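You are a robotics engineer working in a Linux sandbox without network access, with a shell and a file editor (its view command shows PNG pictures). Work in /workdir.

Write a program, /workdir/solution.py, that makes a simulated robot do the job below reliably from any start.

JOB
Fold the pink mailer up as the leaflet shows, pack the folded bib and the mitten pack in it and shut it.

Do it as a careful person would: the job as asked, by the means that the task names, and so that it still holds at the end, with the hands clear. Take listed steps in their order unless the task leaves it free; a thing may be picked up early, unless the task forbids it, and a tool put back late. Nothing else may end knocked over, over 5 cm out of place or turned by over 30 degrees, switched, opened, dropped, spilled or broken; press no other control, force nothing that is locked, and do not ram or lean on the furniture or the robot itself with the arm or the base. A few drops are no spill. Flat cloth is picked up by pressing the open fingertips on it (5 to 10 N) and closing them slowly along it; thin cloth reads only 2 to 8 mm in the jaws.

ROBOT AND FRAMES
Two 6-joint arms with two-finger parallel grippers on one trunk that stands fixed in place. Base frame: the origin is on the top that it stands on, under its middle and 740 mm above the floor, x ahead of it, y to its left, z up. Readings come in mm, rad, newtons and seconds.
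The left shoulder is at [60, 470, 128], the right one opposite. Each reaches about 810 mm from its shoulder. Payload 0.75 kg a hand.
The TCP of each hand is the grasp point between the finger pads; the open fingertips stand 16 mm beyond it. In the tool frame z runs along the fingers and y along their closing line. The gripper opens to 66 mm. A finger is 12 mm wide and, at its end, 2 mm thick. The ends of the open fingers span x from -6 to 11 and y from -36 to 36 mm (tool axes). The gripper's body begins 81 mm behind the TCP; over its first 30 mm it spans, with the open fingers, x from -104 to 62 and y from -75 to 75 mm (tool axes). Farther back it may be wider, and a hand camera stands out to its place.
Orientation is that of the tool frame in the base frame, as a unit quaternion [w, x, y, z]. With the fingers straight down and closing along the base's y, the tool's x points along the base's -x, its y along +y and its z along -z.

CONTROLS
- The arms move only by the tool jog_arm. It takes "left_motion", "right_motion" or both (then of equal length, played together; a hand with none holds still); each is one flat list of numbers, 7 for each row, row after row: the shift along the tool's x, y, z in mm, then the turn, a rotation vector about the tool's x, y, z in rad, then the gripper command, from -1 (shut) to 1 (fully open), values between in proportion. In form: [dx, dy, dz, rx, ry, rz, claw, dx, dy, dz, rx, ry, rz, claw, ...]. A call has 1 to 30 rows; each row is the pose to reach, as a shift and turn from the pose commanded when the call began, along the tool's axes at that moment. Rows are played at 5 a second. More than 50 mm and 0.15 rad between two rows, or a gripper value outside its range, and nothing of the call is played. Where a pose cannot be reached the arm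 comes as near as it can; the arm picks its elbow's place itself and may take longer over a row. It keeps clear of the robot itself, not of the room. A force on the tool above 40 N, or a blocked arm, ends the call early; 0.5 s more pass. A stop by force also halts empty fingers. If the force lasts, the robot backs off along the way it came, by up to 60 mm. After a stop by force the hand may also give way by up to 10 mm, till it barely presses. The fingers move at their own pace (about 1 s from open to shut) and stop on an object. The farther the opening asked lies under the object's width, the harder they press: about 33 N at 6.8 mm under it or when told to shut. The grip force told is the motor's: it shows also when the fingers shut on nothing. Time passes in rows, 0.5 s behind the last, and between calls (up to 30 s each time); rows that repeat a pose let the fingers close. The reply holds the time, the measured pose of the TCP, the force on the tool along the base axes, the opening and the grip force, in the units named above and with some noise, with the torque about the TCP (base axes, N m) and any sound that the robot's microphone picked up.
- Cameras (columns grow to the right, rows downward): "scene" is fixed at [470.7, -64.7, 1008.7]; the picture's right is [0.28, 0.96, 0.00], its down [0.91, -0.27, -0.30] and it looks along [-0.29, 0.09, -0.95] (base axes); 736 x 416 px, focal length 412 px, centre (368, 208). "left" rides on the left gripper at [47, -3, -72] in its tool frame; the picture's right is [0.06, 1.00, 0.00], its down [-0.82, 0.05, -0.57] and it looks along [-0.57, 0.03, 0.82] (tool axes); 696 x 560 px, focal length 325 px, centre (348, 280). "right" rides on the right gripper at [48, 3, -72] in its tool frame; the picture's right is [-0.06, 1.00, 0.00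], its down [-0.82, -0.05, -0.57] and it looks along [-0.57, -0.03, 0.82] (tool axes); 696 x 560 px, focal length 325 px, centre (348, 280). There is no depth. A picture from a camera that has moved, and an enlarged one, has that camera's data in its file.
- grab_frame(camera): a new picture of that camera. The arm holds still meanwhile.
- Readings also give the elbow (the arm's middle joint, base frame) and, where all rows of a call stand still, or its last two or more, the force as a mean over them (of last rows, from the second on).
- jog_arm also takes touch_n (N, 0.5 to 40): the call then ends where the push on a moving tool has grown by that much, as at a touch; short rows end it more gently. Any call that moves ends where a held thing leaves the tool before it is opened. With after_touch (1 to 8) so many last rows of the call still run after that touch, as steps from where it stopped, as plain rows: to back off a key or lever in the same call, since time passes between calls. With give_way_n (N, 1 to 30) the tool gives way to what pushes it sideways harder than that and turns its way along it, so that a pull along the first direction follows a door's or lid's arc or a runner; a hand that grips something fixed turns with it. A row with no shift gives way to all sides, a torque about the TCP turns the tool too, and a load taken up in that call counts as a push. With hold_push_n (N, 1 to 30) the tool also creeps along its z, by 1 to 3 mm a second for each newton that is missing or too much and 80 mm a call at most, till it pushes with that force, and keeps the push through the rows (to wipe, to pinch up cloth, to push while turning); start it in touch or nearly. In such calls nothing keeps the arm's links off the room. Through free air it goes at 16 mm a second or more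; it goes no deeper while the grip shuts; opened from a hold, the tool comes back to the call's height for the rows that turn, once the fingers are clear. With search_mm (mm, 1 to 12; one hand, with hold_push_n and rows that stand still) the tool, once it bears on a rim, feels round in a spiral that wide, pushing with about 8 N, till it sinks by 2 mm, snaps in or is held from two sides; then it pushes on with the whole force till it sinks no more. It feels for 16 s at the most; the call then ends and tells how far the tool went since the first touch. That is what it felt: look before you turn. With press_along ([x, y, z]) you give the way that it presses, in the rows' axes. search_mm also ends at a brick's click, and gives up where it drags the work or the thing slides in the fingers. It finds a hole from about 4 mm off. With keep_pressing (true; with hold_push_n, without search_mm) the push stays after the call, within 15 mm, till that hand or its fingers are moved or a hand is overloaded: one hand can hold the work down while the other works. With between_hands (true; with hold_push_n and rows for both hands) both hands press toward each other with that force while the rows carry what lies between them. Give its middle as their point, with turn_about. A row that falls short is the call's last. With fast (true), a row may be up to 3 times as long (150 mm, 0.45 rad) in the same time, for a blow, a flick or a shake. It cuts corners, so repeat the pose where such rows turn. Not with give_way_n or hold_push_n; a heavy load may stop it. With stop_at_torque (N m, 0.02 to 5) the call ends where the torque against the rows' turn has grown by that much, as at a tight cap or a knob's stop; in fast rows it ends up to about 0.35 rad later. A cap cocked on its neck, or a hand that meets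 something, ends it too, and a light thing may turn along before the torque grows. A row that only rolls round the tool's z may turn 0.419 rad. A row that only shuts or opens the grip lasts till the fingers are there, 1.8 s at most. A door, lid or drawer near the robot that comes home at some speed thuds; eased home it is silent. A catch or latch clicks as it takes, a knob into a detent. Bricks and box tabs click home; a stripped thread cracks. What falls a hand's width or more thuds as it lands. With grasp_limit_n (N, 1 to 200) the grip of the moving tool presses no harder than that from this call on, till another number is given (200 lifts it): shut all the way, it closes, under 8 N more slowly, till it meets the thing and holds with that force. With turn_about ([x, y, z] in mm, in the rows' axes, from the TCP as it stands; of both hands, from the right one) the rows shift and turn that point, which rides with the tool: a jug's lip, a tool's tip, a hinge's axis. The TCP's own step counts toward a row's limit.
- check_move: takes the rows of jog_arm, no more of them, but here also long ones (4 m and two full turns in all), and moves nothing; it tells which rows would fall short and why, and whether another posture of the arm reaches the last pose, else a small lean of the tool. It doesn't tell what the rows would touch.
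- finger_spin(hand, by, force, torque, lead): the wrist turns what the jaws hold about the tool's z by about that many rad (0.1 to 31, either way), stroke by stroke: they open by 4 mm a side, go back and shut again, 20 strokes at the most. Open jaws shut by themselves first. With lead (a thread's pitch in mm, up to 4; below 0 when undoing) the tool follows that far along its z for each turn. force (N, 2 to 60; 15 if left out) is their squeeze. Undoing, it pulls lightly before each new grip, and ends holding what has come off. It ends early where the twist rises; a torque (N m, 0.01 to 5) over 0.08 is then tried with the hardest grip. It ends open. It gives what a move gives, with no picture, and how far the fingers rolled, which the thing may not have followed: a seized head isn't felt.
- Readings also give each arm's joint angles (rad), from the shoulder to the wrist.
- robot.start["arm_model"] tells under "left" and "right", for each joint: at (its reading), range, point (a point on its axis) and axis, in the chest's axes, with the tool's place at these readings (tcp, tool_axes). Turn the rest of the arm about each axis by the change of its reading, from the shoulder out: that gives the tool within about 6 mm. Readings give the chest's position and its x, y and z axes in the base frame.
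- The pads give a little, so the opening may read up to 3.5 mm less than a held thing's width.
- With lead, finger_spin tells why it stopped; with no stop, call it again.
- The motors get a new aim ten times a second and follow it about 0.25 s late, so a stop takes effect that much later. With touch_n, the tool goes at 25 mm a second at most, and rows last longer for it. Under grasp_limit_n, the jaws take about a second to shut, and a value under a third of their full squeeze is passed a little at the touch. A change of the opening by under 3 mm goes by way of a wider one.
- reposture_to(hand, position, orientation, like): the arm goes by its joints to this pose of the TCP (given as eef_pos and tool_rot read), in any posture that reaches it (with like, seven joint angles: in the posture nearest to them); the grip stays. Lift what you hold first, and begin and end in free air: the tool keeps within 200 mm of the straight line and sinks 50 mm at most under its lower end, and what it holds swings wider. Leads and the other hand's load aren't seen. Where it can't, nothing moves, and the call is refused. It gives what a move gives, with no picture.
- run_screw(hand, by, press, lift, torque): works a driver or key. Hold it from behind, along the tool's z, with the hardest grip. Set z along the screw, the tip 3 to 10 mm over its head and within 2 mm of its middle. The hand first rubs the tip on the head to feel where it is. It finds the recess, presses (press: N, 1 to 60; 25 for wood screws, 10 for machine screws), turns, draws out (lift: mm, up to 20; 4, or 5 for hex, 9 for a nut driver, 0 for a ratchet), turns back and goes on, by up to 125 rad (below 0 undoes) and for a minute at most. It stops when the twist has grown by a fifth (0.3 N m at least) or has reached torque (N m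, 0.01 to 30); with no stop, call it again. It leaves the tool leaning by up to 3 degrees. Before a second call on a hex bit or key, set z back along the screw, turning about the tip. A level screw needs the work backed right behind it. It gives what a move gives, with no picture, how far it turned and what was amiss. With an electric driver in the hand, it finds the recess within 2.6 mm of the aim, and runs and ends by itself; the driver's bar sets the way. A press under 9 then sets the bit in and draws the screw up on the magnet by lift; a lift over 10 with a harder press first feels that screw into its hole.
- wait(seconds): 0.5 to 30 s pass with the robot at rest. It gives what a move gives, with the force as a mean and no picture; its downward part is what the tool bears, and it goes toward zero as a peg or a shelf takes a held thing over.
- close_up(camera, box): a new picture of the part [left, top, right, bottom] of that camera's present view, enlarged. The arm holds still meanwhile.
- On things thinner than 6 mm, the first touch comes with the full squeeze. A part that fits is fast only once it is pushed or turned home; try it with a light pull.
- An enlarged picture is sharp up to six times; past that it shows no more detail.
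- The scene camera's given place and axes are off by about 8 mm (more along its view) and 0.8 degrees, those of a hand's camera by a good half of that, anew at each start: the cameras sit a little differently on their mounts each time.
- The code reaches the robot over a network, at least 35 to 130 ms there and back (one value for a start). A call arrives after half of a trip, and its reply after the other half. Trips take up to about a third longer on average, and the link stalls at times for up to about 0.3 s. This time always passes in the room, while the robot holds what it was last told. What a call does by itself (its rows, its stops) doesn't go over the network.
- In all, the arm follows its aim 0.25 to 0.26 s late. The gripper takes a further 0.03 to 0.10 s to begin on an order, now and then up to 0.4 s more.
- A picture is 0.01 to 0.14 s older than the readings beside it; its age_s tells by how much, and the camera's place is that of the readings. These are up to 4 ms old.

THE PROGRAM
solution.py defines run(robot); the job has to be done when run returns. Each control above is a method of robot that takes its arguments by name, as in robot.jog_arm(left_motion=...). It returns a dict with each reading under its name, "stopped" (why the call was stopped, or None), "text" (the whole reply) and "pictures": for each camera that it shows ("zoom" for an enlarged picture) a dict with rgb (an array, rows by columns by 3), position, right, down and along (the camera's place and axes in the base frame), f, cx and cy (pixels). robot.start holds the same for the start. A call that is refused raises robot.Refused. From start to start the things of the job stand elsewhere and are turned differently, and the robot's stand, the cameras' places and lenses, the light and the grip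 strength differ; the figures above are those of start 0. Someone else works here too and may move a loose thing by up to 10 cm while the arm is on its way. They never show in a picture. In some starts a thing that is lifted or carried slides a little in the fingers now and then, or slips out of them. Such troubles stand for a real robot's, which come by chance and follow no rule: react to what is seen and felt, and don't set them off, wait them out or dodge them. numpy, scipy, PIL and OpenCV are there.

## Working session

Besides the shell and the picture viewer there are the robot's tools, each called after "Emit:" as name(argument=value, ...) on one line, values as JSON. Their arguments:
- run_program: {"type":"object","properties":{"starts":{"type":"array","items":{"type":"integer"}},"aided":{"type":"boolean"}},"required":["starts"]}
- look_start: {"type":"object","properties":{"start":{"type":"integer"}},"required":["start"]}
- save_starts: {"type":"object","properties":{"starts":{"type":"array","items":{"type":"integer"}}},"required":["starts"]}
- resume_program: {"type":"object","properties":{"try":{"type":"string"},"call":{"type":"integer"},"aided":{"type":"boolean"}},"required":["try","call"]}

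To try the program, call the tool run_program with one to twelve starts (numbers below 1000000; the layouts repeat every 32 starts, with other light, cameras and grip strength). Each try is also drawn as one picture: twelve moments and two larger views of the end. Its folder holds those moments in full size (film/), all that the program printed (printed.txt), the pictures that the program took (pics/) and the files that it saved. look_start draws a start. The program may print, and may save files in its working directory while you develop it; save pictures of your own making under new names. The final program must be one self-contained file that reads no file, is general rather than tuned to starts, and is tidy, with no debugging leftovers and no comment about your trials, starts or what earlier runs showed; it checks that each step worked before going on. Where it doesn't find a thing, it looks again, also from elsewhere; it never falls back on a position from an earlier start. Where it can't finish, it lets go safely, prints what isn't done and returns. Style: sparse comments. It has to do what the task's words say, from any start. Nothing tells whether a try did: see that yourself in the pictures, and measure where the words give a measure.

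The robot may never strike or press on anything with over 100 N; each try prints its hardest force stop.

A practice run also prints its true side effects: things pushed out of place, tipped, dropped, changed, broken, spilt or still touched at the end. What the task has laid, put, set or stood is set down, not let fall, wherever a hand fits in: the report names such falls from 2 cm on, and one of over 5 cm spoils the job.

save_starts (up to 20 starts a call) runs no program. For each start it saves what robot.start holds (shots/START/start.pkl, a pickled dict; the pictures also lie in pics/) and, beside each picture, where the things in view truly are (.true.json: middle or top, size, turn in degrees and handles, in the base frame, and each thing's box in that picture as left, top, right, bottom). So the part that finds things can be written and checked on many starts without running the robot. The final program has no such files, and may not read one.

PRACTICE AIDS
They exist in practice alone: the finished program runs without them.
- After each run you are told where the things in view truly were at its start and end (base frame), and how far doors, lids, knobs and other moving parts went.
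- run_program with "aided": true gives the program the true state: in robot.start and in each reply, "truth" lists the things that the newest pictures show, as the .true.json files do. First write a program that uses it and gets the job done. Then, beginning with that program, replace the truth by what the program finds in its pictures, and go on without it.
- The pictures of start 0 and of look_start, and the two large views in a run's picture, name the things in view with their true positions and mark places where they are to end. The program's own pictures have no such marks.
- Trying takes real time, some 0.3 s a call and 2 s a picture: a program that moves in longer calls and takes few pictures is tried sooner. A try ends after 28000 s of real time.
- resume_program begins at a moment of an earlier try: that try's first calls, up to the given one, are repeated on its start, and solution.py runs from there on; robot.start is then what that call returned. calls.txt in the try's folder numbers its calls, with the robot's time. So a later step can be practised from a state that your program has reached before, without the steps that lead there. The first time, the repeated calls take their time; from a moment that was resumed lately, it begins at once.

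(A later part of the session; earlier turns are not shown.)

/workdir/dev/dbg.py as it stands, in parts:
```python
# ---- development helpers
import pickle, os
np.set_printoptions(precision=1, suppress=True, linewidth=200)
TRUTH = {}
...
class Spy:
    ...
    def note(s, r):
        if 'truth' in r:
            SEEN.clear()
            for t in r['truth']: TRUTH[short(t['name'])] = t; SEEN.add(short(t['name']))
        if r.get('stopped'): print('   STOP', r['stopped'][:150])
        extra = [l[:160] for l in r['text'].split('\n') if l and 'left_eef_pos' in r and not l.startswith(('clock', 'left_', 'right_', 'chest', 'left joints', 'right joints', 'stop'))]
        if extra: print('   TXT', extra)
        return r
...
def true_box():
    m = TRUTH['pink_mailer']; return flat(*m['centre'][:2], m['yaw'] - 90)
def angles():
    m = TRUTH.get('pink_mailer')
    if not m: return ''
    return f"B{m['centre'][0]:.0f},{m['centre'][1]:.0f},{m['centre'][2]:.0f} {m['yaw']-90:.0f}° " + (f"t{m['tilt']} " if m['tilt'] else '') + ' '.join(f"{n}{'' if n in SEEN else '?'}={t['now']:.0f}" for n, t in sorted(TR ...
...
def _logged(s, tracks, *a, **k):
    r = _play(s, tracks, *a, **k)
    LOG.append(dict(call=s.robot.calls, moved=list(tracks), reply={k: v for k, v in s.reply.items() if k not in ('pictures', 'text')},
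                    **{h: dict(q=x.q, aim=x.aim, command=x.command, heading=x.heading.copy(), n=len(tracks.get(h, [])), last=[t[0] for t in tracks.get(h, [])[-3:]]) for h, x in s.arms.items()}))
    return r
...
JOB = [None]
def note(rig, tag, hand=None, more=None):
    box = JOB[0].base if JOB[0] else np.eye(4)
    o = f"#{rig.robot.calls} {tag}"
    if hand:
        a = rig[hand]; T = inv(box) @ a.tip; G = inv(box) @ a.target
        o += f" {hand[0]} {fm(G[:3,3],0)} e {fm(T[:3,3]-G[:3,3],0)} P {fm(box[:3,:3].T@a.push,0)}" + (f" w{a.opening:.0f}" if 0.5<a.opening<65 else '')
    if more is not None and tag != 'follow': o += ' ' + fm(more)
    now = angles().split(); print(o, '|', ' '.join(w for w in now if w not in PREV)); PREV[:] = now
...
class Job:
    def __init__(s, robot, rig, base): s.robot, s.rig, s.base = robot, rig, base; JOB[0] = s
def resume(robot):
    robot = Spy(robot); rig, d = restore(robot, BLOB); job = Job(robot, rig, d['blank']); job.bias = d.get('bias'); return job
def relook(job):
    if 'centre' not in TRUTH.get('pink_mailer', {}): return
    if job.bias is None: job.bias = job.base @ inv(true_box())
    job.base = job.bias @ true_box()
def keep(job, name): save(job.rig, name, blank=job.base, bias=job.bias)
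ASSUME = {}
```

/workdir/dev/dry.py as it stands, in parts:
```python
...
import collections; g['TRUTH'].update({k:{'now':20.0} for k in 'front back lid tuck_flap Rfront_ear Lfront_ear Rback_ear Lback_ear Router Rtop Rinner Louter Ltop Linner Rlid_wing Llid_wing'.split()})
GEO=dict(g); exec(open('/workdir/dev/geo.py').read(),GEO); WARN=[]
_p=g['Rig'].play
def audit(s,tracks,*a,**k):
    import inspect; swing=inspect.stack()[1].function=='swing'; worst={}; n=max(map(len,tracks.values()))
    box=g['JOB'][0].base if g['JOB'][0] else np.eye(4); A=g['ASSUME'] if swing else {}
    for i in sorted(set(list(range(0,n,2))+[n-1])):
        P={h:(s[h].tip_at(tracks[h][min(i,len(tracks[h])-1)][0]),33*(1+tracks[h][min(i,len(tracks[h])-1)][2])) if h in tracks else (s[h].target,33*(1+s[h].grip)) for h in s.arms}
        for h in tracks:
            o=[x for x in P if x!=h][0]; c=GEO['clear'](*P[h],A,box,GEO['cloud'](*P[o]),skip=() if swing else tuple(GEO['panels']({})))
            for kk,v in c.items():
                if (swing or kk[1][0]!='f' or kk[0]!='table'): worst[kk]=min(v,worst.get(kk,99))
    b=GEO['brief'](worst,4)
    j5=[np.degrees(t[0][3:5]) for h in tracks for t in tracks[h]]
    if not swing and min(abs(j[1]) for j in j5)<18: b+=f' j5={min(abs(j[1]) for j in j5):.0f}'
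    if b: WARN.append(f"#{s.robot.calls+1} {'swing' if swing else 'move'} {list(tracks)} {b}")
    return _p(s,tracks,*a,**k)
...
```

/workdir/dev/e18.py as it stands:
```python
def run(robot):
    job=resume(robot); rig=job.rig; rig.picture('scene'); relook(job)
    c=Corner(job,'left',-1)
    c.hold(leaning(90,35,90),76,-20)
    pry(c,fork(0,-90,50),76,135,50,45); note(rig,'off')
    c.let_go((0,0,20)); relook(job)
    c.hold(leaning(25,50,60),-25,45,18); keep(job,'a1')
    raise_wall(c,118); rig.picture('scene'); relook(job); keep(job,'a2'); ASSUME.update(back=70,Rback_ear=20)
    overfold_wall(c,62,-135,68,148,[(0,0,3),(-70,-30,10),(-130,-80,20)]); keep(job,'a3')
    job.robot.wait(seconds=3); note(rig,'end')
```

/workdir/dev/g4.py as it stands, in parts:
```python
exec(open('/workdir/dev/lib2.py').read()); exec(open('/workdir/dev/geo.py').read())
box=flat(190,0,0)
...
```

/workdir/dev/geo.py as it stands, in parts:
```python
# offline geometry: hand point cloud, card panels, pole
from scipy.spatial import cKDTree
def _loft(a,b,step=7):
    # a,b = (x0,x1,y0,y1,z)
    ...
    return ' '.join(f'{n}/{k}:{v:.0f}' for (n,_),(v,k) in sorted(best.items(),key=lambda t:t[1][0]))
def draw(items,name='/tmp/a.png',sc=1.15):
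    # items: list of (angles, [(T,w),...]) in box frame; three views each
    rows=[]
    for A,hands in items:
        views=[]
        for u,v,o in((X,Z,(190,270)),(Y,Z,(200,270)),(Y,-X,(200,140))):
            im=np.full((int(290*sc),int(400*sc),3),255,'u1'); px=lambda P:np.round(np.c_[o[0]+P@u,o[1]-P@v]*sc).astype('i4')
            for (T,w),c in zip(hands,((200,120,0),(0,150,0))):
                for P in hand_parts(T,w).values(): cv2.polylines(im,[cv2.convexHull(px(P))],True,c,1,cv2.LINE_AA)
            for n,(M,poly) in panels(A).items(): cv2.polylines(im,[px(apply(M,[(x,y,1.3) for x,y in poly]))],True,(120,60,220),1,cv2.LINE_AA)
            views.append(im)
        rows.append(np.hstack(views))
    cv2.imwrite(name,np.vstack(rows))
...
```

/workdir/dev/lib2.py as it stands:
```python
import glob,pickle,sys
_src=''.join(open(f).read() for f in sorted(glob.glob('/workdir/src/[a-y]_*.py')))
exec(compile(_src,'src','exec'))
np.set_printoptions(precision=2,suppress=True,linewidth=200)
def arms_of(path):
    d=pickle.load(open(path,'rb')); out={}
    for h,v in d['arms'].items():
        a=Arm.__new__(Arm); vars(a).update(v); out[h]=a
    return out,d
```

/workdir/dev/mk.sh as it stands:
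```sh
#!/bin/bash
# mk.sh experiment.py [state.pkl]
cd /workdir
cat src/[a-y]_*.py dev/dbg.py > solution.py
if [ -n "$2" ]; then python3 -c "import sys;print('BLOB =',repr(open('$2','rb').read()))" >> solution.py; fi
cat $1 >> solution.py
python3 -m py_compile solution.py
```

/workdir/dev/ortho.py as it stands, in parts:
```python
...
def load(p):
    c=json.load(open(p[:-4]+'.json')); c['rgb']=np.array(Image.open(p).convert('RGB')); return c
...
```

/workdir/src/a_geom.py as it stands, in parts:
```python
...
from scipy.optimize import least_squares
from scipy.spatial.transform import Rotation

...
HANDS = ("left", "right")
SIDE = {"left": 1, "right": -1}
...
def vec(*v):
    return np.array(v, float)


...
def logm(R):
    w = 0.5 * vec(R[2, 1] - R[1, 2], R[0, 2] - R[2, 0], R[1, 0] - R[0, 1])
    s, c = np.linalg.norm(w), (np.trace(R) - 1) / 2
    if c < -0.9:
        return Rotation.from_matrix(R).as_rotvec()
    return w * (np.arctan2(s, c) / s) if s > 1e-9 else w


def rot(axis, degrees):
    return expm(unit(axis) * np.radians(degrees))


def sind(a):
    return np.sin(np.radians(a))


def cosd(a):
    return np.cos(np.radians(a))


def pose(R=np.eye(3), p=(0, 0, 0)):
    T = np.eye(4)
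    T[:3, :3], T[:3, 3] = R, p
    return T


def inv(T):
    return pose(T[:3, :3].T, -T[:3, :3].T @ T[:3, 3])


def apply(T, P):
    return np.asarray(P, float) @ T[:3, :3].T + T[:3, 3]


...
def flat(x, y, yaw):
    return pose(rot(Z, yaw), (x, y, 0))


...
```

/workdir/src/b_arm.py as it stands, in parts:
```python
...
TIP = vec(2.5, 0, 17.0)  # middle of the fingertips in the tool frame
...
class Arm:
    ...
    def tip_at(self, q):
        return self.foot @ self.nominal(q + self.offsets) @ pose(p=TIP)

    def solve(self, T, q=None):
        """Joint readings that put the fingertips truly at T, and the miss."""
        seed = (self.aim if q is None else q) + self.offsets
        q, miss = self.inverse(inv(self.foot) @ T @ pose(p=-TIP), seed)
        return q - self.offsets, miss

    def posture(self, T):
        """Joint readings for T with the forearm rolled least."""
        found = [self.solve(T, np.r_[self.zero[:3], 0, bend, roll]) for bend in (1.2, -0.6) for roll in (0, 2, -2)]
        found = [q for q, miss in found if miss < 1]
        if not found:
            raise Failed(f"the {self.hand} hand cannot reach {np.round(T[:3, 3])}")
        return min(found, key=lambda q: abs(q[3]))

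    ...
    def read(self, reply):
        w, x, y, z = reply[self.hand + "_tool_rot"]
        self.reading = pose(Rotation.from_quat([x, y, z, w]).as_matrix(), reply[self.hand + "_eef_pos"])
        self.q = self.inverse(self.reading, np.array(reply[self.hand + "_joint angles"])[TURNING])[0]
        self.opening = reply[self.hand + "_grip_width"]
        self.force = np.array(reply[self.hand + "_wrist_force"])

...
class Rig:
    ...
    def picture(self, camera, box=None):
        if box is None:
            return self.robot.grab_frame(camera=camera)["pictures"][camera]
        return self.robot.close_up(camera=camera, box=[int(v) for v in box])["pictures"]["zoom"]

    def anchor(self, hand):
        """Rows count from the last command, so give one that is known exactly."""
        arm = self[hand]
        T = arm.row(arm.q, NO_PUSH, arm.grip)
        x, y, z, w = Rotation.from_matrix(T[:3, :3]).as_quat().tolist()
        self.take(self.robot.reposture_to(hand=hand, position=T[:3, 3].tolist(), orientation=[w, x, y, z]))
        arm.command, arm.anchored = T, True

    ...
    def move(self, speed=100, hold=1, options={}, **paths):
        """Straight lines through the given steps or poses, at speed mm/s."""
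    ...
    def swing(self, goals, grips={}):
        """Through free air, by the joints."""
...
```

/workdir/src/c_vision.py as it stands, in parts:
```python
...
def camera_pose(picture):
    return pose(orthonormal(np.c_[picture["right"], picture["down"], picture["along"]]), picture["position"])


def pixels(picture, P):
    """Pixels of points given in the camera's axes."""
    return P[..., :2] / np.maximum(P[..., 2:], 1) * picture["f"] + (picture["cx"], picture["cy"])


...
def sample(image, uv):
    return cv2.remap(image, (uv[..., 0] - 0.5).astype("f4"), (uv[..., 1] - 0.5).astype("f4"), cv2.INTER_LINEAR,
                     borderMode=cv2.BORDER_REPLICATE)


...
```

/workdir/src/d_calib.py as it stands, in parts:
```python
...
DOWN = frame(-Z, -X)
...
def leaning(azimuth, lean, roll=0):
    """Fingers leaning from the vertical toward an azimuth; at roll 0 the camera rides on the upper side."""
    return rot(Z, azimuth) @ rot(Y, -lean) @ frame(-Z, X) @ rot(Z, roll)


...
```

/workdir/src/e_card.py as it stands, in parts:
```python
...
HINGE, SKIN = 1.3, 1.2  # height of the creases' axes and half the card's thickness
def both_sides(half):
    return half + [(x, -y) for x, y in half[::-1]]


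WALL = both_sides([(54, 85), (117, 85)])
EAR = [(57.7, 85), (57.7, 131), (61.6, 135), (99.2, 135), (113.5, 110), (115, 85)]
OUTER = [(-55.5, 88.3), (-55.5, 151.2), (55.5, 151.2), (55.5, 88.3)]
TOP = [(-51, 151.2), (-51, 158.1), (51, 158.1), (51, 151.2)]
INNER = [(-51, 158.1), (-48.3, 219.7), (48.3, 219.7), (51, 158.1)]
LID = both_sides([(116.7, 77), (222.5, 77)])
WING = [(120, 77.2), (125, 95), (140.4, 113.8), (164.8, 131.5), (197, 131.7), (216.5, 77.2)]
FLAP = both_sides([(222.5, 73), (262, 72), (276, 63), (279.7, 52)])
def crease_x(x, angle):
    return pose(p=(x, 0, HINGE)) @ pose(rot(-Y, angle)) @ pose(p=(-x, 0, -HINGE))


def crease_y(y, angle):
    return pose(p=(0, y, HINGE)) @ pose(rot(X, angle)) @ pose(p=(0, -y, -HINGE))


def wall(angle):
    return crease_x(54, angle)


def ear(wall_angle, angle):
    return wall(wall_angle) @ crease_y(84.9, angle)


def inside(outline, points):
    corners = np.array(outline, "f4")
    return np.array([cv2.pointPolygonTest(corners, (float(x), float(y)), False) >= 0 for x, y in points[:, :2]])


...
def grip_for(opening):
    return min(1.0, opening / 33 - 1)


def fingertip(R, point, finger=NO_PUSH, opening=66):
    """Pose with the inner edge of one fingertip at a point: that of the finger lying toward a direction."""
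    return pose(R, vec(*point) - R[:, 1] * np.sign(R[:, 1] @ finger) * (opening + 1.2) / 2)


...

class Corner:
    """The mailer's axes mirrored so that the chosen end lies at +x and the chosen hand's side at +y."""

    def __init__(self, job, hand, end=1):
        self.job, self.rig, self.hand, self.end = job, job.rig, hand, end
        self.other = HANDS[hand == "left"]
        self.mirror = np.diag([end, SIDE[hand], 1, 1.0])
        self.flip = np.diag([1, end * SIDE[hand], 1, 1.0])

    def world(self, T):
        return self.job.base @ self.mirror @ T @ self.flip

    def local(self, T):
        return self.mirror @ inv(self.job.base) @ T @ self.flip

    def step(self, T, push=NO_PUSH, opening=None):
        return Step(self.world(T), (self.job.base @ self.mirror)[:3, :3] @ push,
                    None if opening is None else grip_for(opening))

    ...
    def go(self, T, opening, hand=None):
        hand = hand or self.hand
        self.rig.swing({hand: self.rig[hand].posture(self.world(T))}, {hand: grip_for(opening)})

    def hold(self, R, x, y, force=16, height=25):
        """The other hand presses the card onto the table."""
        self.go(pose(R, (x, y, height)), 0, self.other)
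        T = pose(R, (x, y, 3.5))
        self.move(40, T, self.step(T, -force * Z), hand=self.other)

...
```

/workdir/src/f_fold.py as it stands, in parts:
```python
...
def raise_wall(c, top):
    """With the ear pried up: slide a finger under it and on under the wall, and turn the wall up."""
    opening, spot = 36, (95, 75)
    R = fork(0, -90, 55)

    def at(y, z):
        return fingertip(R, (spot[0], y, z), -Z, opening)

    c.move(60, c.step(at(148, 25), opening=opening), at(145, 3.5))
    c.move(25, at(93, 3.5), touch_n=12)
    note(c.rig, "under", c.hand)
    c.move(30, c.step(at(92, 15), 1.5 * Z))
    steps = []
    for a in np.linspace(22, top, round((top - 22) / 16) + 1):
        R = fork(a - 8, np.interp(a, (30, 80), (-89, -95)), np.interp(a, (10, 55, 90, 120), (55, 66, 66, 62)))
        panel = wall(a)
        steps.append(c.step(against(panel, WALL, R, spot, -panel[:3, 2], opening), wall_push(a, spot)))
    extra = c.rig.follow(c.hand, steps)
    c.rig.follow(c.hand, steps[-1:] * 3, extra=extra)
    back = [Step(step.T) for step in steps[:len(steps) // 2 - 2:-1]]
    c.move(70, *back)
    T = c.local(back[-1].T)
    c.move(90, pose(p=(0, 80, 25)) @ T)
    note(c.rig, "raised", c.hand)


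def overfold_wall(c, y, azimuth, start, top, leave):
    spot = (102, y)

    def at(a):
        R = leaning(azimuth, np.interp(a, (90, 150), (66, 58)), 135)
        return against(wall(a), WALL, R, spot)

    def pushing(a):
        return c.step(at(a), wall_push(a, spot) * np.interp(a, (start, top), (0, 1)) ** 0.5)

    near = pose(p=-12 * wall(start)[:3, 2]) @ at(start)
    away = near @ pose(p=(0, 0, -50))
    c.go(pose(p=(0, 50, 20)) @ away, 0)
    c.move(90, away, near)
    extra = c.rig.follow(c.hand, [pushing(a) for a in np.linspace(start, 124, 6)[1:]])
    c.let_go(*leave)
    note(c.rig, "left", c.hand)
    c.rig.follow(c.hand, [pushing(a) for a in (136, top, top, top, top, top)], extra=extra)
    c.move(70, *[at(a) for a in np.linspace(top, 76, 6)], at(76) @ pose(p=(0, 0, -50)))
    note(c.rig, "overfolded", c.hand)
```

```bash
cd /workdir; python3 - <<'E'
s=open('src/e_card.py').read()
s=s.replace('''def inside(outline, points):''','''def mirror(end, side):
    return np.diag([end, side, 1, 1.0])


def panels(angles):
    """Pose and outline of every panel in the mailer's axes, each named as its crease is."""
    lid = mirror(-1, 1) @ wall(angles["back"]) @ crease_x(116.7, angles["lid"])
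    found = {"base": (np.eye(4), BASE), "lid": (lid, LID), "flap": (lid @ crease_x(222.5, angles["flap"]), FLAP)}
    for end, name in ENDS.items():
        found[name] = mirror(end, 1) @ wall(angles[name]), WALL
    for hand, side in SIDE.items():
        for end, name in ENDS.items():
            found[f"{hand} {name} ear"] = mirror(end, side) @ ear(angles[name], angles[f"{hand} {name} ear"]), EAR
        found[f"{hand} wing"] = lid @ mirror(1, side) @ crease_y(77.2, angles[f"{hand} wing"]), WING
        T = mirror(1, side)
        for name, outline in (("outer", OUTER), ("top", TOP), ("inner", INNER)):
            T = T @ crease_y(outline[0][1], angles[f"{hand} {name}"])
            found[f"{hand} {name}"] = T, outline
    return found


def inside(outline, points):''')
s=s.replace('''WALL = both''','''ENDS = {1: "front", -1: "back"}
BASE = both_sides([(-54, 88.3), (54, 88.3)])
WALL = both''')
s=s.replace('''        self.mirror = np.diag([end, SIDE[hand], 1, 1.0])
        self.flip = np.diag([1, end * SIDE[hand], 1, 1.0])
''','''        self.mirror, self.flip = mirror(end, SIDE[hand]), mirror(1, end * SIDE[hand])
''')
s=s.replace('''        hand = hand or self.hand
        self.rig.swing({hand: self.rig[hand].posture(self.world(T))}, {hand: grip_for(opening)})
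''','''        travel(self.job, hand or self.hand, self.world(T), opening)
''')
s=s.replace('''class Corner:''','''def hull(near, far, step=12):
    """Points on a tapering block between two rectangles (x0, x1, y0, y1, z)."""
    sizes = np.maximum(abs(np.diff(near))[:3], abs(np.diff(far))[:3])[::2]
    u, v, w = np.meshgrid(*[np.linspace(0, 1, int(size / step) + 2) for size in (*sizes, near[4] - far[4])])
    u, v, w = (t[(u % 1 == 0) | (v % 1 == 0) | (w % 1 == 0)] for t in (u, v, w))
    x0, x1, y0, y1, z = np.outer(near, 1 - w) + np.outer(far, w)
    return np.c_[x0 + u * (x1 - x0), y0 + v * (y1 - y0), z]


JAW = np.r_[hull((-5.5, 5.5, 0, 2, 0), (-34.5, 25.5, 5, 30, -70)), hull((-34, 26, 5, 30, -77), (-33, 28, 0, 36, -98))]
BODY = np.concatenate([hull((*box, front), (*box, back)) for *box, front, back in (
    (-31, 26, -75, 75, -98, -128), (27, 60, -22, 22, -82, -128), (-107, -30, -30, 30, -117, -159),
    (-41, 36, -38, 38, -128, -232))])


def hand_points(T, opening):
    jaw = JAW + (0, opening / 2, 0)
    return apply(T, np.r_[jaw, jaw * (1, -1, 1), BODY])


def card_points(job):
    clouds = []
    for T, outline in panels(job.angles).values():
        (x0, y0), (x1, y1) = np.min(outline, 0), np.max(outline, 0)
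        points = hull((x0, x1, y0, y1, HINGE), (x0, x1, y0, y1, HINGE), 7)
        clouds.append(apply(job.base @ T, points[inside(outline, points)]))
    return np.concatenate(clouds)


def travel(job, hand, T, opening):
    """Take a hand to a pose through free air, round the card, the robot's post and the other hand."""
    arm, other = job.rig[hand], job.rig[HANDS[hand == "left"]]
    obstacles = cKDTree(np.r_[card_points(job), hand_points(other.tip, other.opening)])

    def clearance(q):
        P = np.concatenate([hand_points(arm.tip_at(q), w) for w in {round(arm.opening), opening}])
        radius = np.hypot(P[:, 0], P[:, 1])
        post = np.minimum(radius - 22, np.maximum(radius - 50, P[:, 2] - 105))
        return min(obstacles.query(P, distance_upper_bound=25)[0].min(), post.min(), P[:, 2].min() - 2, 22)

    def along(a, b):
        count = int(abs(b - a) @ (0.5, 0.5, 0.5, 0.2, 0.25, 0.1) * 60) + 2
        return min(clearance(a + (b - a) * t) for t in np.linspace(0, 1, count))

    def aside(q, out, up):
        q, miss = arm.solve(pose(p=(0, out * arm.side, up)) @ arm.tip_at(q), q)
        return [q] if miss < 1 else []

    start, goal = arm.aim, arm.posture(T)
    enough, best = min(clearance(start), clearance(goal), 16) - 2, (-np.inf, None)
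    detours = [[]] + [[q for end, use in ((start, first), (goal, last)) if use for q in aside(end, *shift)]
                      for shift in ((0, 50), (60, 50), (0, 120), (90, 110), (160, 170), (0, 220))
                      for first, last in ((1, 0), (0, 1), (1, 1))]
    for detour in detours:
        way = [start, *detour, goal]
        best = max(best, (min(map(along, way, way[1:])), way), key=lambda option: option[0])
        if best[0] >= enough:
            break
    if best[0] < enough: note(job.rig, "TIGHT", hand, [best[0], enough])
    for q in best[1][1:]:
        job.rig.swing({hand: q}, {hand: grip_for(opening)})


class Corner:''')
open('src/e_card.py','w').write(s)
s=open('src/a_geom.py').read()
s=s.replace("from scipy.spatial.transform","from scipy.spatial import cKDTree\nfrom scipy.spatial.transform")
open('src/a_geom.py','w').write(s)
s=open('dev/dbg.py').read()
s=s.replace("s.robot, s.rig, s.base = robot, rig, base; JOB[0] = s","s.robot, s.rig, s.base = robot, rig, base; s.angles = collections.defaultdict(float); JOB[0] = s")
s=s.replace("import pickle, os","import pickle, os, collections")
s=s.replace("job.bias = d.get('bias'); return job","job.bias = d.get('bias'); job.angles.update(d.get('angles', {})); return job")
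s=s.replace("bias=job.bias)","bias=job.bias, angles=dict(job.angles))")
s=s.replace("    job.base = job.bias @ true_box()\n","""    job.base = job.bias @ true_box()
    for k, v in true_angles().items(): job.angles[k] = v
def tname(k): return {'flap': 'tuck_flap'}.get(k, k.replace('left ', 'R').replace('right ', 'L').replace('wing', 'lid_wing').replace(' ', '_'))
def true_angles(): return {k: TRUTH[tname(k)]['now'] for k in panels(collections.defaultdict(float)) if tname(k) in TRUTH and k != 'base'}
""")
open('dev/dbg.py','w').write(s)
s=open('dev/dry.py').read()
s=s.replace("A=g['ASSUME'] if swing else {}","A={g['tname'](k):v for k,v in g['JOB'][0].angles.items()} if swing and g['JOB'][0] else {}")
s=s.replace("GEO=dict(g); exec(","GEO=dict(g); exec(")
open('dev/dry.py','w').write(s)
s=open('src/f_fold.py').read()
s=s.replace('''    note(c.rig, "raised", c.hand)''','''    c.job.angles[ENDS[c.end]] = 0.6 * top
    note(c.rig, "raised", c.hand)''')
s=s.replace('''    note(c.rig, "overfolded", c.hand)''','''    c.job.angles[ENDS[c.end]] = 0.6 * top
    note(c.rig, "overfolded", c.hand)''')
open('src/f_fold.py','w').write(s)
E
sed -i "s/; ASSUME.update(back=70,Rback_ear=20)//" dev/e18.py
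dev/mk.sh dev/e18.py dev/s4.pkl; time python3 dev/dry.py 1 | cut -c1-150 | grep -v follow
```

```text
dry ok 44 moves 103 s
#9 pry l -76,113,27 e -3,-12,10 P 0,-11,-2 3.1,123.2,11.9 | 
#10 pried l -76,87,73 e -2,-1,-1 P 0,-8,-8 | 
#12 off | 
saved a1 at call 16
#18 under l -95,82,19 e -1,-1,0 P 0,0,0 w36 | 
#31 raised l -68,150,70 e 1,1,0 P 0,0,0 w36 | 
saved a2 at call 32
#42 left l -31,62,44 e 2,2,-3 P 1,-1,-3 | 
#49 overfolded l -101,94,67 e -1,0,1 P 0,0,0 | 
saved a3 at call 49
#50 end | 

#4 move ['right']  j5=11
#10 move ['left']  j5=10
#12 move ['left']  j5=10
#13 move ['right']  j5=11
#17 move ['left']  j5=15
real	0m13.371s
user	0m11.290s
sys	0m0.832s
```

```bash
cd /workdir; sed -i "s/c.hold(leaning(90,35,90),76,-20)/c.hold(leaning(90,15,90),76,-30)/; s/fork(0,-90,50)/fork(0,-90,55)/" dev/e18.py
dev/mk.sh dev/e18.py dev/s4.pkl; python3 dev/dry.py | cut -c1-150
```

```text
dry ok 44 moves 103 s
```

Emit:
resume_program(try="008_start4", call=36, aided=true)

```text
start 4: the program ran to its end; ended at 204 s after 50 calls; force stops 0; side effects: none; picture: runs/025_start4/film.png
truly, at the start (base frame, mm): pink mailer middle [192.0, -13.0, 2.0], turned 92.0 degrees; folded bib middle [209.0, -343.0, 9.0], turned 83.0 degrees; pink mailer inside top [188.0, -13.0, 3.0], turned 92.0 degrees; mitten pack middle [263.0, 398.0, 9.0], turned 37.0 degrees; pink mailer left front ear middle [280.0, -119.0, 2.0], turned to -0.0 degrees (shut 90.0, open 0.0); pink mailer front wall middle [277.0, -10.0, 2.0], turned to 0.0 degrees (shut 90.0, open 0.0); pink mailer left outer wall middle [197.0, -133.0, 2.0], turned to -0.0 degrees (shut 90.0, open 0.0); pink mailer left wall top middle [198.0, -168.0, 2.0], turned to 0.0 degrees (shut 90.0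, open 0.0); pink mailer left inner wall middle [199.0, -202.0, 2.0], turned to 0.0 degrees (shut 90.0, open 0.0); pink mailer right front ear middle [272.0, 99.0, 2.0], turned to -0.0 degrees (shut 90.0, open 0.0); pink mailer right wall top middle [186.0, 141.0, 2.0], turned to 0.0 degrees (shut 90.0, open 0.0); pink mailer right outer wall middle [188.0, 107.0, 2.0], turned to -0.0 degrees (shut 90.0, open 0.0); pink mailer right inner wall middle [185.0, 176.0, 2.0], turned to 0.0 degrees (shut 90.0, open 0.0); pink mailer left back ear middle [112.0, -125.0, 2.0], turned to 0.0 degrees (shut 90.0, open 0.0); pink mailer back wall middle [107.0, -17.0, 2.0], turned to -0.0 degrees (shut 90.0, open 0.0); pink mailer right back ear middle [104.0, 92.0, 2.0], turned to 0.0 degrees (shut 90.0, open 0.0)
truly, at the end (base frame, mm): pink mailer middle [206.0, -20.0, 2.0], turned 99.0 degrees; folded bib middle [209.0, -343.0, 9.0], turned 83.0 degrees; pink mailer inside top [202.0, -21.0, 4.0], turned 99.0 degrees; mitten pack middle [263.0, 398.0, 9.0], turned 37.0 degrees; pink mailer front wall middle [290.0, -6.0, 2.0], turned to 0.3 degrees (shut 90.0, open 0.0); pink mailer right back ear middle [106.0, 70.0, 16.0], turned to 29.9 degrees (shut 90.0, open 0.0); pink mailer right lid wing middle [22.0, 51.0, 5.0], turned to 0.0 degrees (shut 90.0, open 0.0); pink mailer left front ear middle [306.0, -114.0, 2.0], turned to 0.9 degrees (shut 90.0, open 0.0); pink mailer lid middle [39.0, -48.0, 5.0], turned to -5.5 degrees (shut 90.0, open 0.0); pink mailer back wall middle [121.0, -34.0, 5.0], turned to 3.2 degrees (shut 90.0, open 0.0); pink mailer right outer wall middle [186.0, 98.0, 3.0], turned to 0.8 degrees (shut 90.0, open 0.0); pink mailer right wall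 top middle [180.0, 132.0, 3.0], turned to -0.1 degrees (shut 90.0, open 0.0); pink mailer right front ear middle [271.0, 101.0, 2.0], turned to 0.1 degrees (shut 90.0, open 0.0); pink mailer right inner wall middle [175.0, 166.0, 3.0], turned to -0.0 degrees (shut 90.0, open 0.0); pink mailer left outer wall middle [225.0, -139.0, 2.0], turned to 0.6 degrees (shut 90.0, open 0.0); pink mailer tuck flap middle [-40.0, -61.0, 2.0], turned to 0.1 degrees (shut 90.0, open 0.0)
truly, parts that move: pink mailer left front ear turns from 90 (shut) to 0 (open) degrees: -0 at the start, -0 to 0.9 on the way, 0.9 at the end; pink mailer front wall turns from 90 (shut) to 0 (open) degrees: 0 at the start, 0 to 8.7 on the way, 0.3 at the end; pink mailer left outer wall turns from 90 (shut) to 0 (open) degrees: -0 at the start, -0 to 1.6 on the way, 0.6 at the end; pink mailer left wall top turns from 90 (shut) to 0 (open) degrees: 0 at the start, -0.1 to 0 on the way, -0.1 at the end; pink mailer left inner wall turns from 90 (shut) to 0 (open) degrees: 0 at the start, 0 to 0 on the way, -0 at the end; pink mailer right front ear turns from 90 (shut) to 0 (open) degrees: -0 at the start, -0 to 0.2 on the way, 0.1 at the end; pink mailer right wall top turns from 90 (shut) to 0 (open) degrees: 0 at the start, -0.1 to 0 on the way, -0.1 at the end; pink mailer right outer wall turns from 90 (shut) to 0 (open) degrees: -0 at the start, -0 to 1.5 on the way, 0.8 at the end
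#9 pry l -76,116,29 e 0,-2,1 P 0,-11,-2 -0.1,133.4,2.0 | B192,-14,2 2°
#10 pried l -76,100,65 e -1,3,-7 P 0,-8,-8 | B192,-15,2 Rback_ear=9
#12 off | 
saved a1 at call 16
#18 under l -95,82,19 e 1,2,-2 P 0,0,0 w36 | B192,-14,2 Rback_ear=26
#20 follow l -91,65,26 e -2,6,-6 P 1,0,1 w37 | B195,-16,2 5° Lfront_ear=1 Louter=1 Rback_ear=32 back=5 lid=-0
#21 follow l -81,67,37 e -5,3,-7 P 2,-3,2 w38 | B197,-17,4 6° t2 Router=1 back=11 front=2 lid=-10 tuck_flap=-1
#22 follow l -68,70,45 e -13,3,-8 P 4,-3,5 w39 | B197,-17,8 t7 Rback_ear=33 back=8 front=7 lid=-18
#23 follow l -54,72,48 e -18,3,-12 P 9,-3,7 w40 | B200,-17,10 t9 Louter=2 Rback_ear=38 Router=2 back=7 front=9 lid=-26 tuck_flap?=-1
#24 follow l -41,75,46 e 31,0,9 P 11,-2,6 w36 | B206,-21,2 9° Louter=1 Rback_ear=40 Router=1 back=4 lid=-6
#25 follow l -29,77,40 e 11,-2,5 P 4,-3,2 w36 | 
#26 follow l -19,80,32 e 3,1,-2 P 2,-2,-2 w36 | 
#27 follow l -19,80,32 e 2,1,-1 P 1,-2,-1 w36 | 
#28 follow l -19,80,32 e 3,1,-1 P 1,-2,0 w36 | 
#29 follow l -19,80,32 e 3,1,-1 P 0,-2,0 w36 | 
#31 raised l -68,150,70 e -1,-1,0 P 0,0,0 w36 | Rback_ear=30 lid?=-6
saved a2 at call 32
   TXT ["left hand out of reach, approached as far as the arm can: row 4 (row 4: the arm would meet the robot's body; short by 4.0 mm and 0.0 rad)"]
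#37 follow l -67,62,48 e -20,26,15 P 2,0,0 | B206,-20,2 lid=-6
#38 follow l -58,62,49 e -14,23,13 P 5,-6,-4 | 
#39 follow l -49,62,49 e -12,24,12 P 6,-6,-5 | 
#40 follow l -40,62,47 e -11,25,12 P 6,-7,-6 | 
#41 follow l -31,62,44 e -10,27,10 P 7,-7,-7 | 
#42 left l -31,62,44 e -10,28,11 P 7,-7,-7 | back=3
#43 follow l -23,62,38 e -10,28,8 P 7,-7,-9 | 
#44 follow l -16,62,31 e -12,30,4 P 6,-7,-10 | 
#45 follow l -16,62,31 e -12,30,4 P 6,-7,-10 | 
#46 follow l -16,62,31 e -12,30,4 P 6,-7,-10 | 
#47 follow l -16,62,31 e -12,30,4 P 6,-7,-10 | 
#48 follow l -16,62,31 e -11,30,4 P 6,-7,-10 | 
#49 overfolded l -101,94,67 e -24,24,14 P 0,0,0 | 
saved a3 at call 49
#50 end |
```

View /workdir/runs/025_start4/film.png

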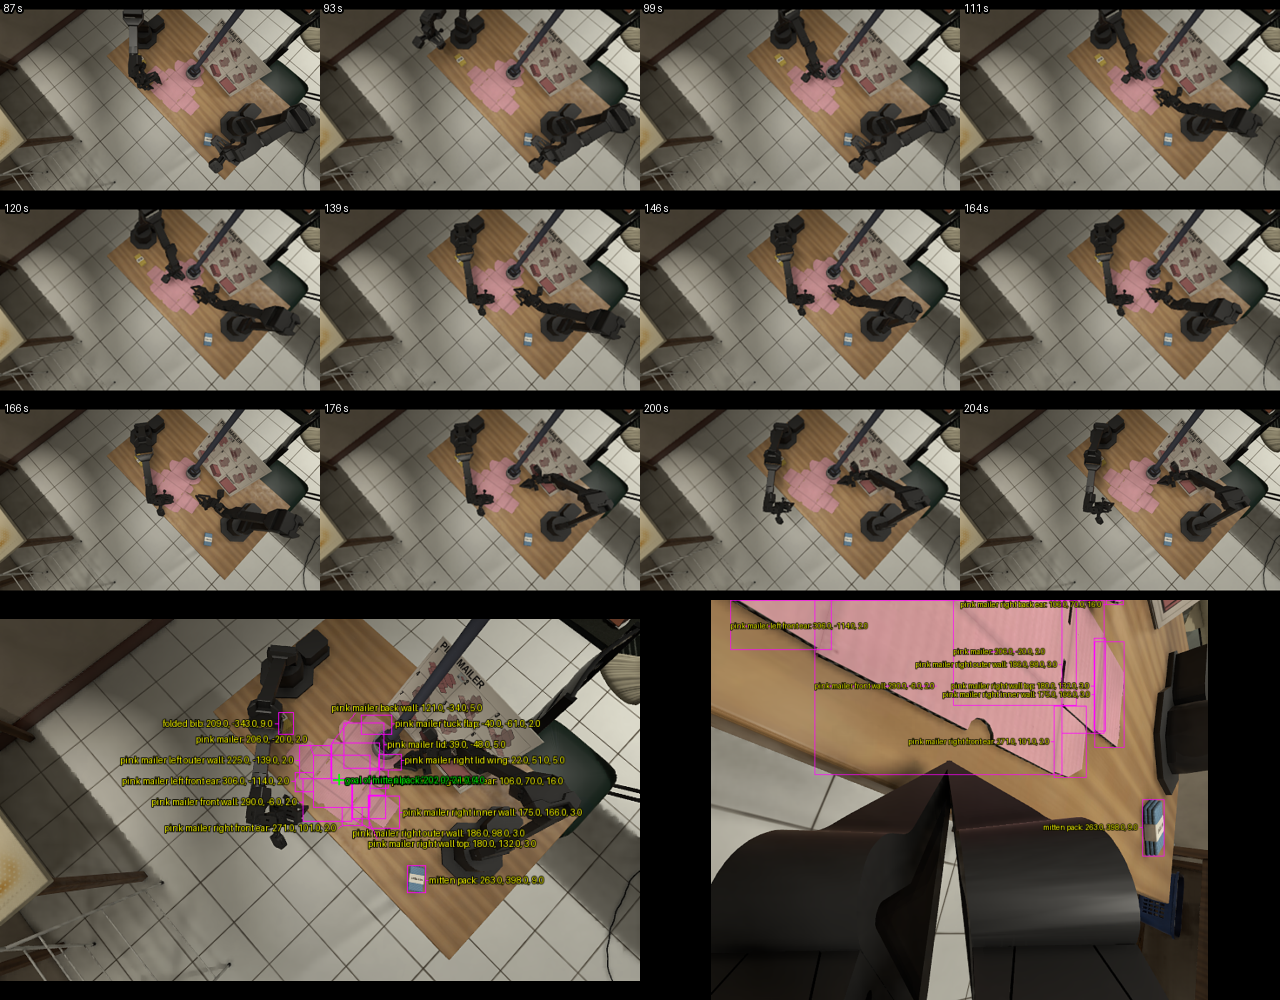

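```bash
cd /workdir; cat > dev/o3.py <<'E'
exec(open('/workdir/dev/lib2.py').read())
import json,collections
tiles=[]; LAY={}
for k in range(32):
    s=pickle.load(open(f'shots/{k}/start.pkl','rb')); p=s['pictures']['scene']; cam=camera_pose(p)
    th={t['name']:t for f in glob.glob(f'shots/{k}/pics/*.true.json') for t in json.load(open(f))['things']}
    sc=5; xs=np.arange(-250,520,sc); ys=np.arange(-650,650,sc)
    G=np.dstack(list(np.meshgrid(xs,ys,indexing='ij'))+[np.zeros((len(xs),len(ys)))])
    im=sample(p['rgb'],pixels(p,apply(inv(cam),G))).copy(); im=np.clip(im*1.2,0,255).astype('u1')
    px=lambda P: np.round(np.c_[(P[:,1]+650)/sc,(P[:,0]+250)/sc]).astype('i4')
    m=th['pink mailer']; B=flat(*m['centre'][:2],m['yaw']-90); mx=0
    for T,o in panels(collections.defaultdict(float)).values():
        P=apply(B@T,np.c_[o,np.zeros(len(o))]); mx=max(mx,P[:,0].max())
    LAY[k]=dict(box=(*m['centre'][:2],m['yaw']-90))
    for n in('folded bib','mitten pack'):
        if n in th:
            t=th[n]; LAY[k][n]=(*t['centre'][:2],t['yaw']); a,b=t['size'][:2]
            cv2.polylines(im,[px(apply(flat(*t['centre'][:2],t['yaw']),vec((a,b,0),(-a,b,0),(-a,-b,0),(a,-b,0))/2))],True,(0,255,0),1)
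    for x in(300,400): im[(x+250)//sc,::4]=(0,255,255)
    im[int((mx+250)/sc),90:170:2]=(255,0,0)
    cv2.putText(im,str(k),(2,12),0,.45,(255,255,0),1); tiles.append(im)
tiles+=[tiles[0]*0]*3
cv2.imwrite('/tmp/a.png',np.vstack([np.hstack(tiles[i:i+5]) for i in range(0,35,5)])[...,::-1])
pickle.dump(LAY,open('dev/layouts.pkl','wb'))
for k,v in LAY.items(): print(k,*[tuple(map(int,x)) for x in v.values()],end=' | ')
E
python3 dev/o3.py
```

```text
0 (220, 46, 34) (203, -349, 58) (119, 347, -138) | 1 (287, -10, -10) (71, -292, -64) (228, 258, 164) | 2 (265, 45, 3) (202, -252, 127) (50, 242, -55) | 3 (238, 10, 4) (68, -264, -169) (58, 320, 35) | 4 (192, -13, 2) (209, -343, 83) (263, 398, 37) | 5 (201, 48, 30) (50, -290, -80) (41, 321, 176) | 6 (193, -96, 34) (155, 290, 89) | 7 (219, -74, -19) (219, -421, 17) (94, 300, -83) | 8 (162, 25, -9) (71, -303, 121) (79, 314, -100) | 9 (191, -3, 24) (156, -333, -127) (178, 308, 115) | 10 (240, -73, 5) (122, -329, 80) (44, 333, -168) | 11 (176, -59, 24) (170, -341, -89) (227, 347, 75) | 12 (159, -60, 3) (27, -299, -50) (84, 269, 18) | 13 (187, 24, -26) (302, -236, -102) (198, 307, 75) | 14 (150, 59, 27) (194, -278, 87) (163, 290, -37) | 15 (172, 68, 31) (102, -304, -60) (288, 310, -11) | 16 (171, -91, -15) (251, -381, -84) (306, 248, -78) | 17 (217, 59, -2) (209, -383, 91) | 18 (254, 45, -17) (134, -291, 36) (251, 415, 117) | 19 (188, 11, 17) (144, -290, 169) (25, 254, -87) | 20 (152, -13, 17) (110, -302, 113) (57, 288, 30) | 21 (245, -27, 34) (197, -513, 76) (9, 189, -12) | 22 (198, -5, -14) (156, -318, 104) (189, 279, 45) | 23 (183, -31, -23) (277, -399, -126) (247, 270, 30) | 24 (247, -23, 38) (24, -298, -166) (237, 209, -78) | 25 (213, 45, -31) (118, -285, -178) (284, 393, 161) | 26 (204, 52, -18) (298, 346, -174) | 27 (214, -49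, -5) (210, -365, -110) (111, 327, 41) | 28 (176, -36, 8) (200, -341, 82) (125, 315, 84) | 29 (184, -55, 15) (132, -317, 119) (219, 293, 156) | 30 (172, 21, -33) (154, -293, 139) (184, 326, -132) | 31 (169, 53, -32) (47, -254, 64) (195, 367, -39) | 
```

View /tmp/a.png

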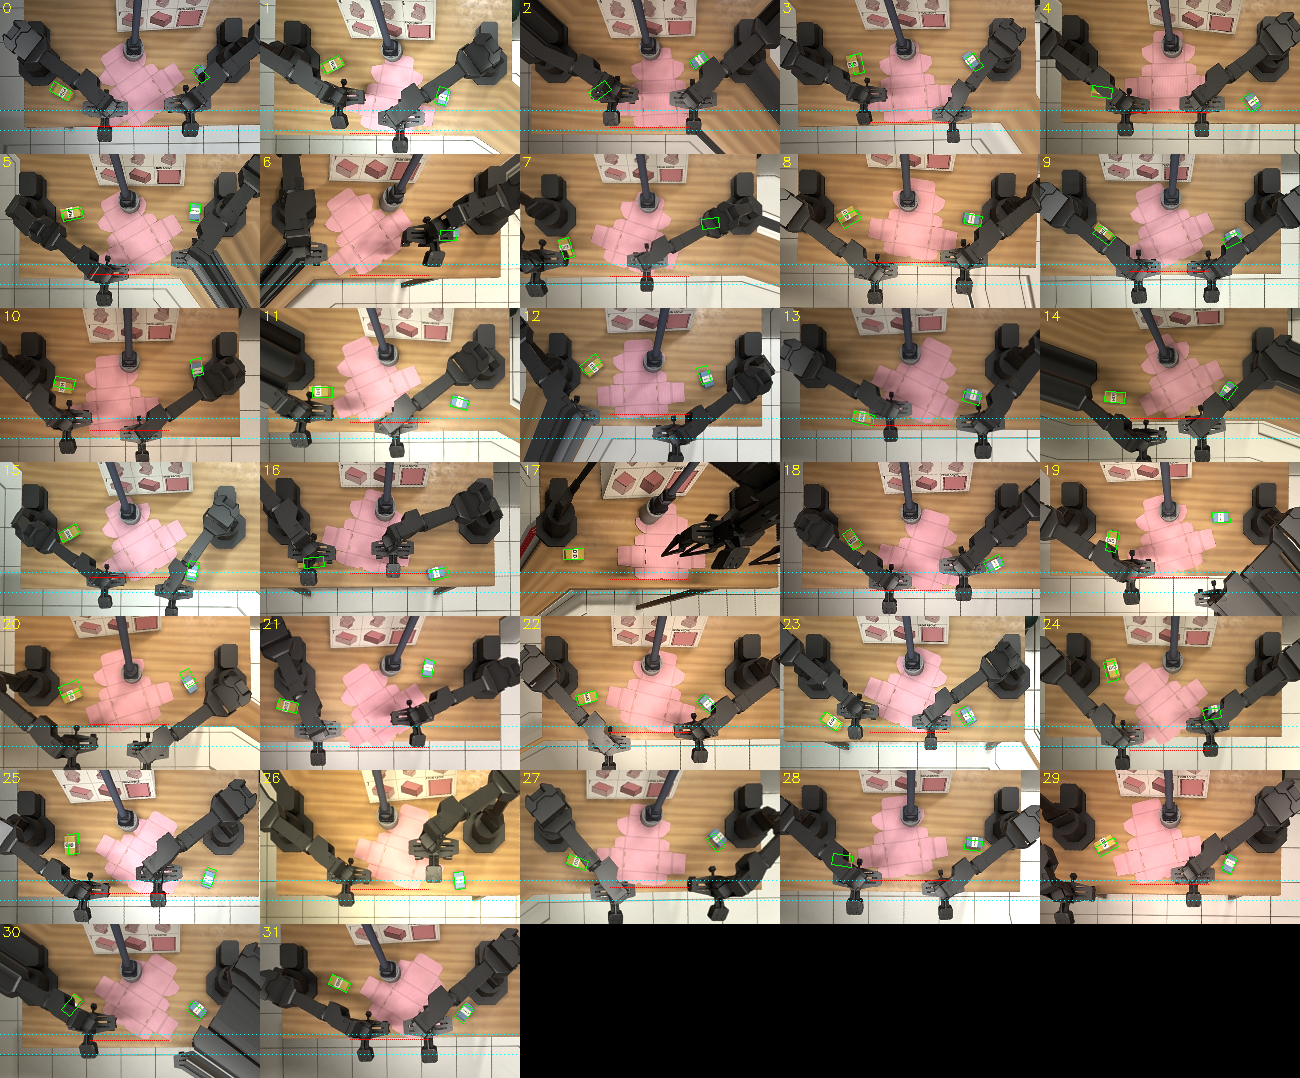

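```bash
cd /workdir; cat > dev/e19.py <<'E'
def probe(job,hand,Ts,tag):
    a=job.rig[hand]; rows=[]
    for T in Ts:
        s=inv(a.command)@T@pose(p=-TIP); rows+=[*s[:3,3],*logm(s[:3,:3]),-1]
    t=job.robot._r.check_move(**{hand+'_motion':[float(v) for v in rows]})['text']; print(tag,t.replace('\n',' ')[:260])
def run(robot):
    job=resume(robot); rig=job.rig; rig.picture('scene'); relook(job)
    rig.anchor('left')
    if hasattr(robot,'check_move'):
      for R,n in((DOWN,'down'),(rot(Z,180)@DOWN,'rev')):
        for p0,p1 in(((200,0,60),(40,0,60)),((0,250,60),(0,40,60)),((200,0,200),(0,0,200))):
            if n=='down' or p0==(200,0,60): probe(job,'left',[pose(R,(200,200,150)),pose(R,p0),pose(R,p1)],(n,p1))
      R=leaning(-45,66,-135)
      for p1 in((150,50,48),(135,50,48),(120,50,48),(150,100,48),(120,100,48),(150,0,48)): probe(job,'left',[pose(DOWN,(250,150,150)),pose(R,(220,100,120)),pose(R,p1)],p1)
    c=Corner(job,'left',1)
    c.hold(leaning(90,15,-90),20,35,20)
    for lean in(20,35,10,45):
        R=leaning(-180,lean,90)
        at=lambda x,z: fingertip(R,(x,40,z),-Z)
        try:
            c.go(at(130,25),66)
            c.move(40,at(126,7),at(124,1.5),c.step(at(124,1.5),-2*Z))
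            c.move(15,c.step(at(117,1.5),vec(-5,0,-2)),c.step(at(117,1.5),vec(-11,0,-2)))
            st=c.local(rig['left'].tip)[:3,3]-at(0,0)[:3,3]; note(rig,f'lean{lean}','left',st)
            arc=lambda a: c.step(at(st[0]+63*(cosd(a)-1),st[2]+63*sind(a)),-12*vec(cosd(a),0,sind(a))+vec(-sind(a),0,cosd(a))*a*.05)
            for a in(0,8,16):
                c.move(15,arc(a)); note(rig,f'a{a}','left')
            c.move(40,at(115,18),at(135,18))
        except Failed as e: print(e)
E
dev/mk.sh dev/e19.py dev/s4.pkl; python3 dev/dry.py | cut -c1-150
```

```text
dry ok 30 moves 78 s
#6 swing ['left'] hand/f-:-2
#7 move ['left'] hand/rail:-2
#8 move ['left'] hand/rail:-2
#9 move ['left'] hand/f-:-3 hand/f-tip:-2
#10 move ['left'] hand/bracket:-3 hand/f-tip:-2
#11 move ['left'] hand/f-:-3 hand/f-tip:-2
#12 move ['left'] hand/f-:-3 hand/f-tip:-3
#13 swing ['left'] hand/f-:-2
#14 move ['left'] hand/rail:-2
#15 move ['left'] hand/f-:-2
#16 move ['left'] hand/rail:-3 hand/f-tip:-2
#17 move ['left'] hand/f-:-3 hand/f-tip:-2
#18 move ['left'] hand/f-:-2 hand/f-tip:-2
#19 move ['left'] hand/f-:-3 hand/f-tip:-2
#20 swing ['left'] hand/f-:-2
#21 move ['left'] hand/f-:-2
#22 move ['left'] hand/f-:-3
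#23 move ['left'] hand/rail:-3 hand/f-tip:-3
#24 move ['left'] hand/f-:-3 hand/f-tip:-0
#25 move ['left'] hand/f-:-2 hand/f-tip:0
#26 move ['left'] hand/f-:-3 hand/f-tip:-2
#27 swing ['left'] hand/bracket:-2
#28 move ['left'] hand/f-:-2
#29 move ['left'] hand/f-:-2
#30 move ['left'] hand/f-:-3 hand/f-tip:-2
#31 move ['left'] hand/f-:-2 hand/f-tip:-2
#32 move ['left'] hand/f-:-2 hand/f-tip:-2
#33 move ['left'] hand/bracket:-3 hand/f-tip:-2
```

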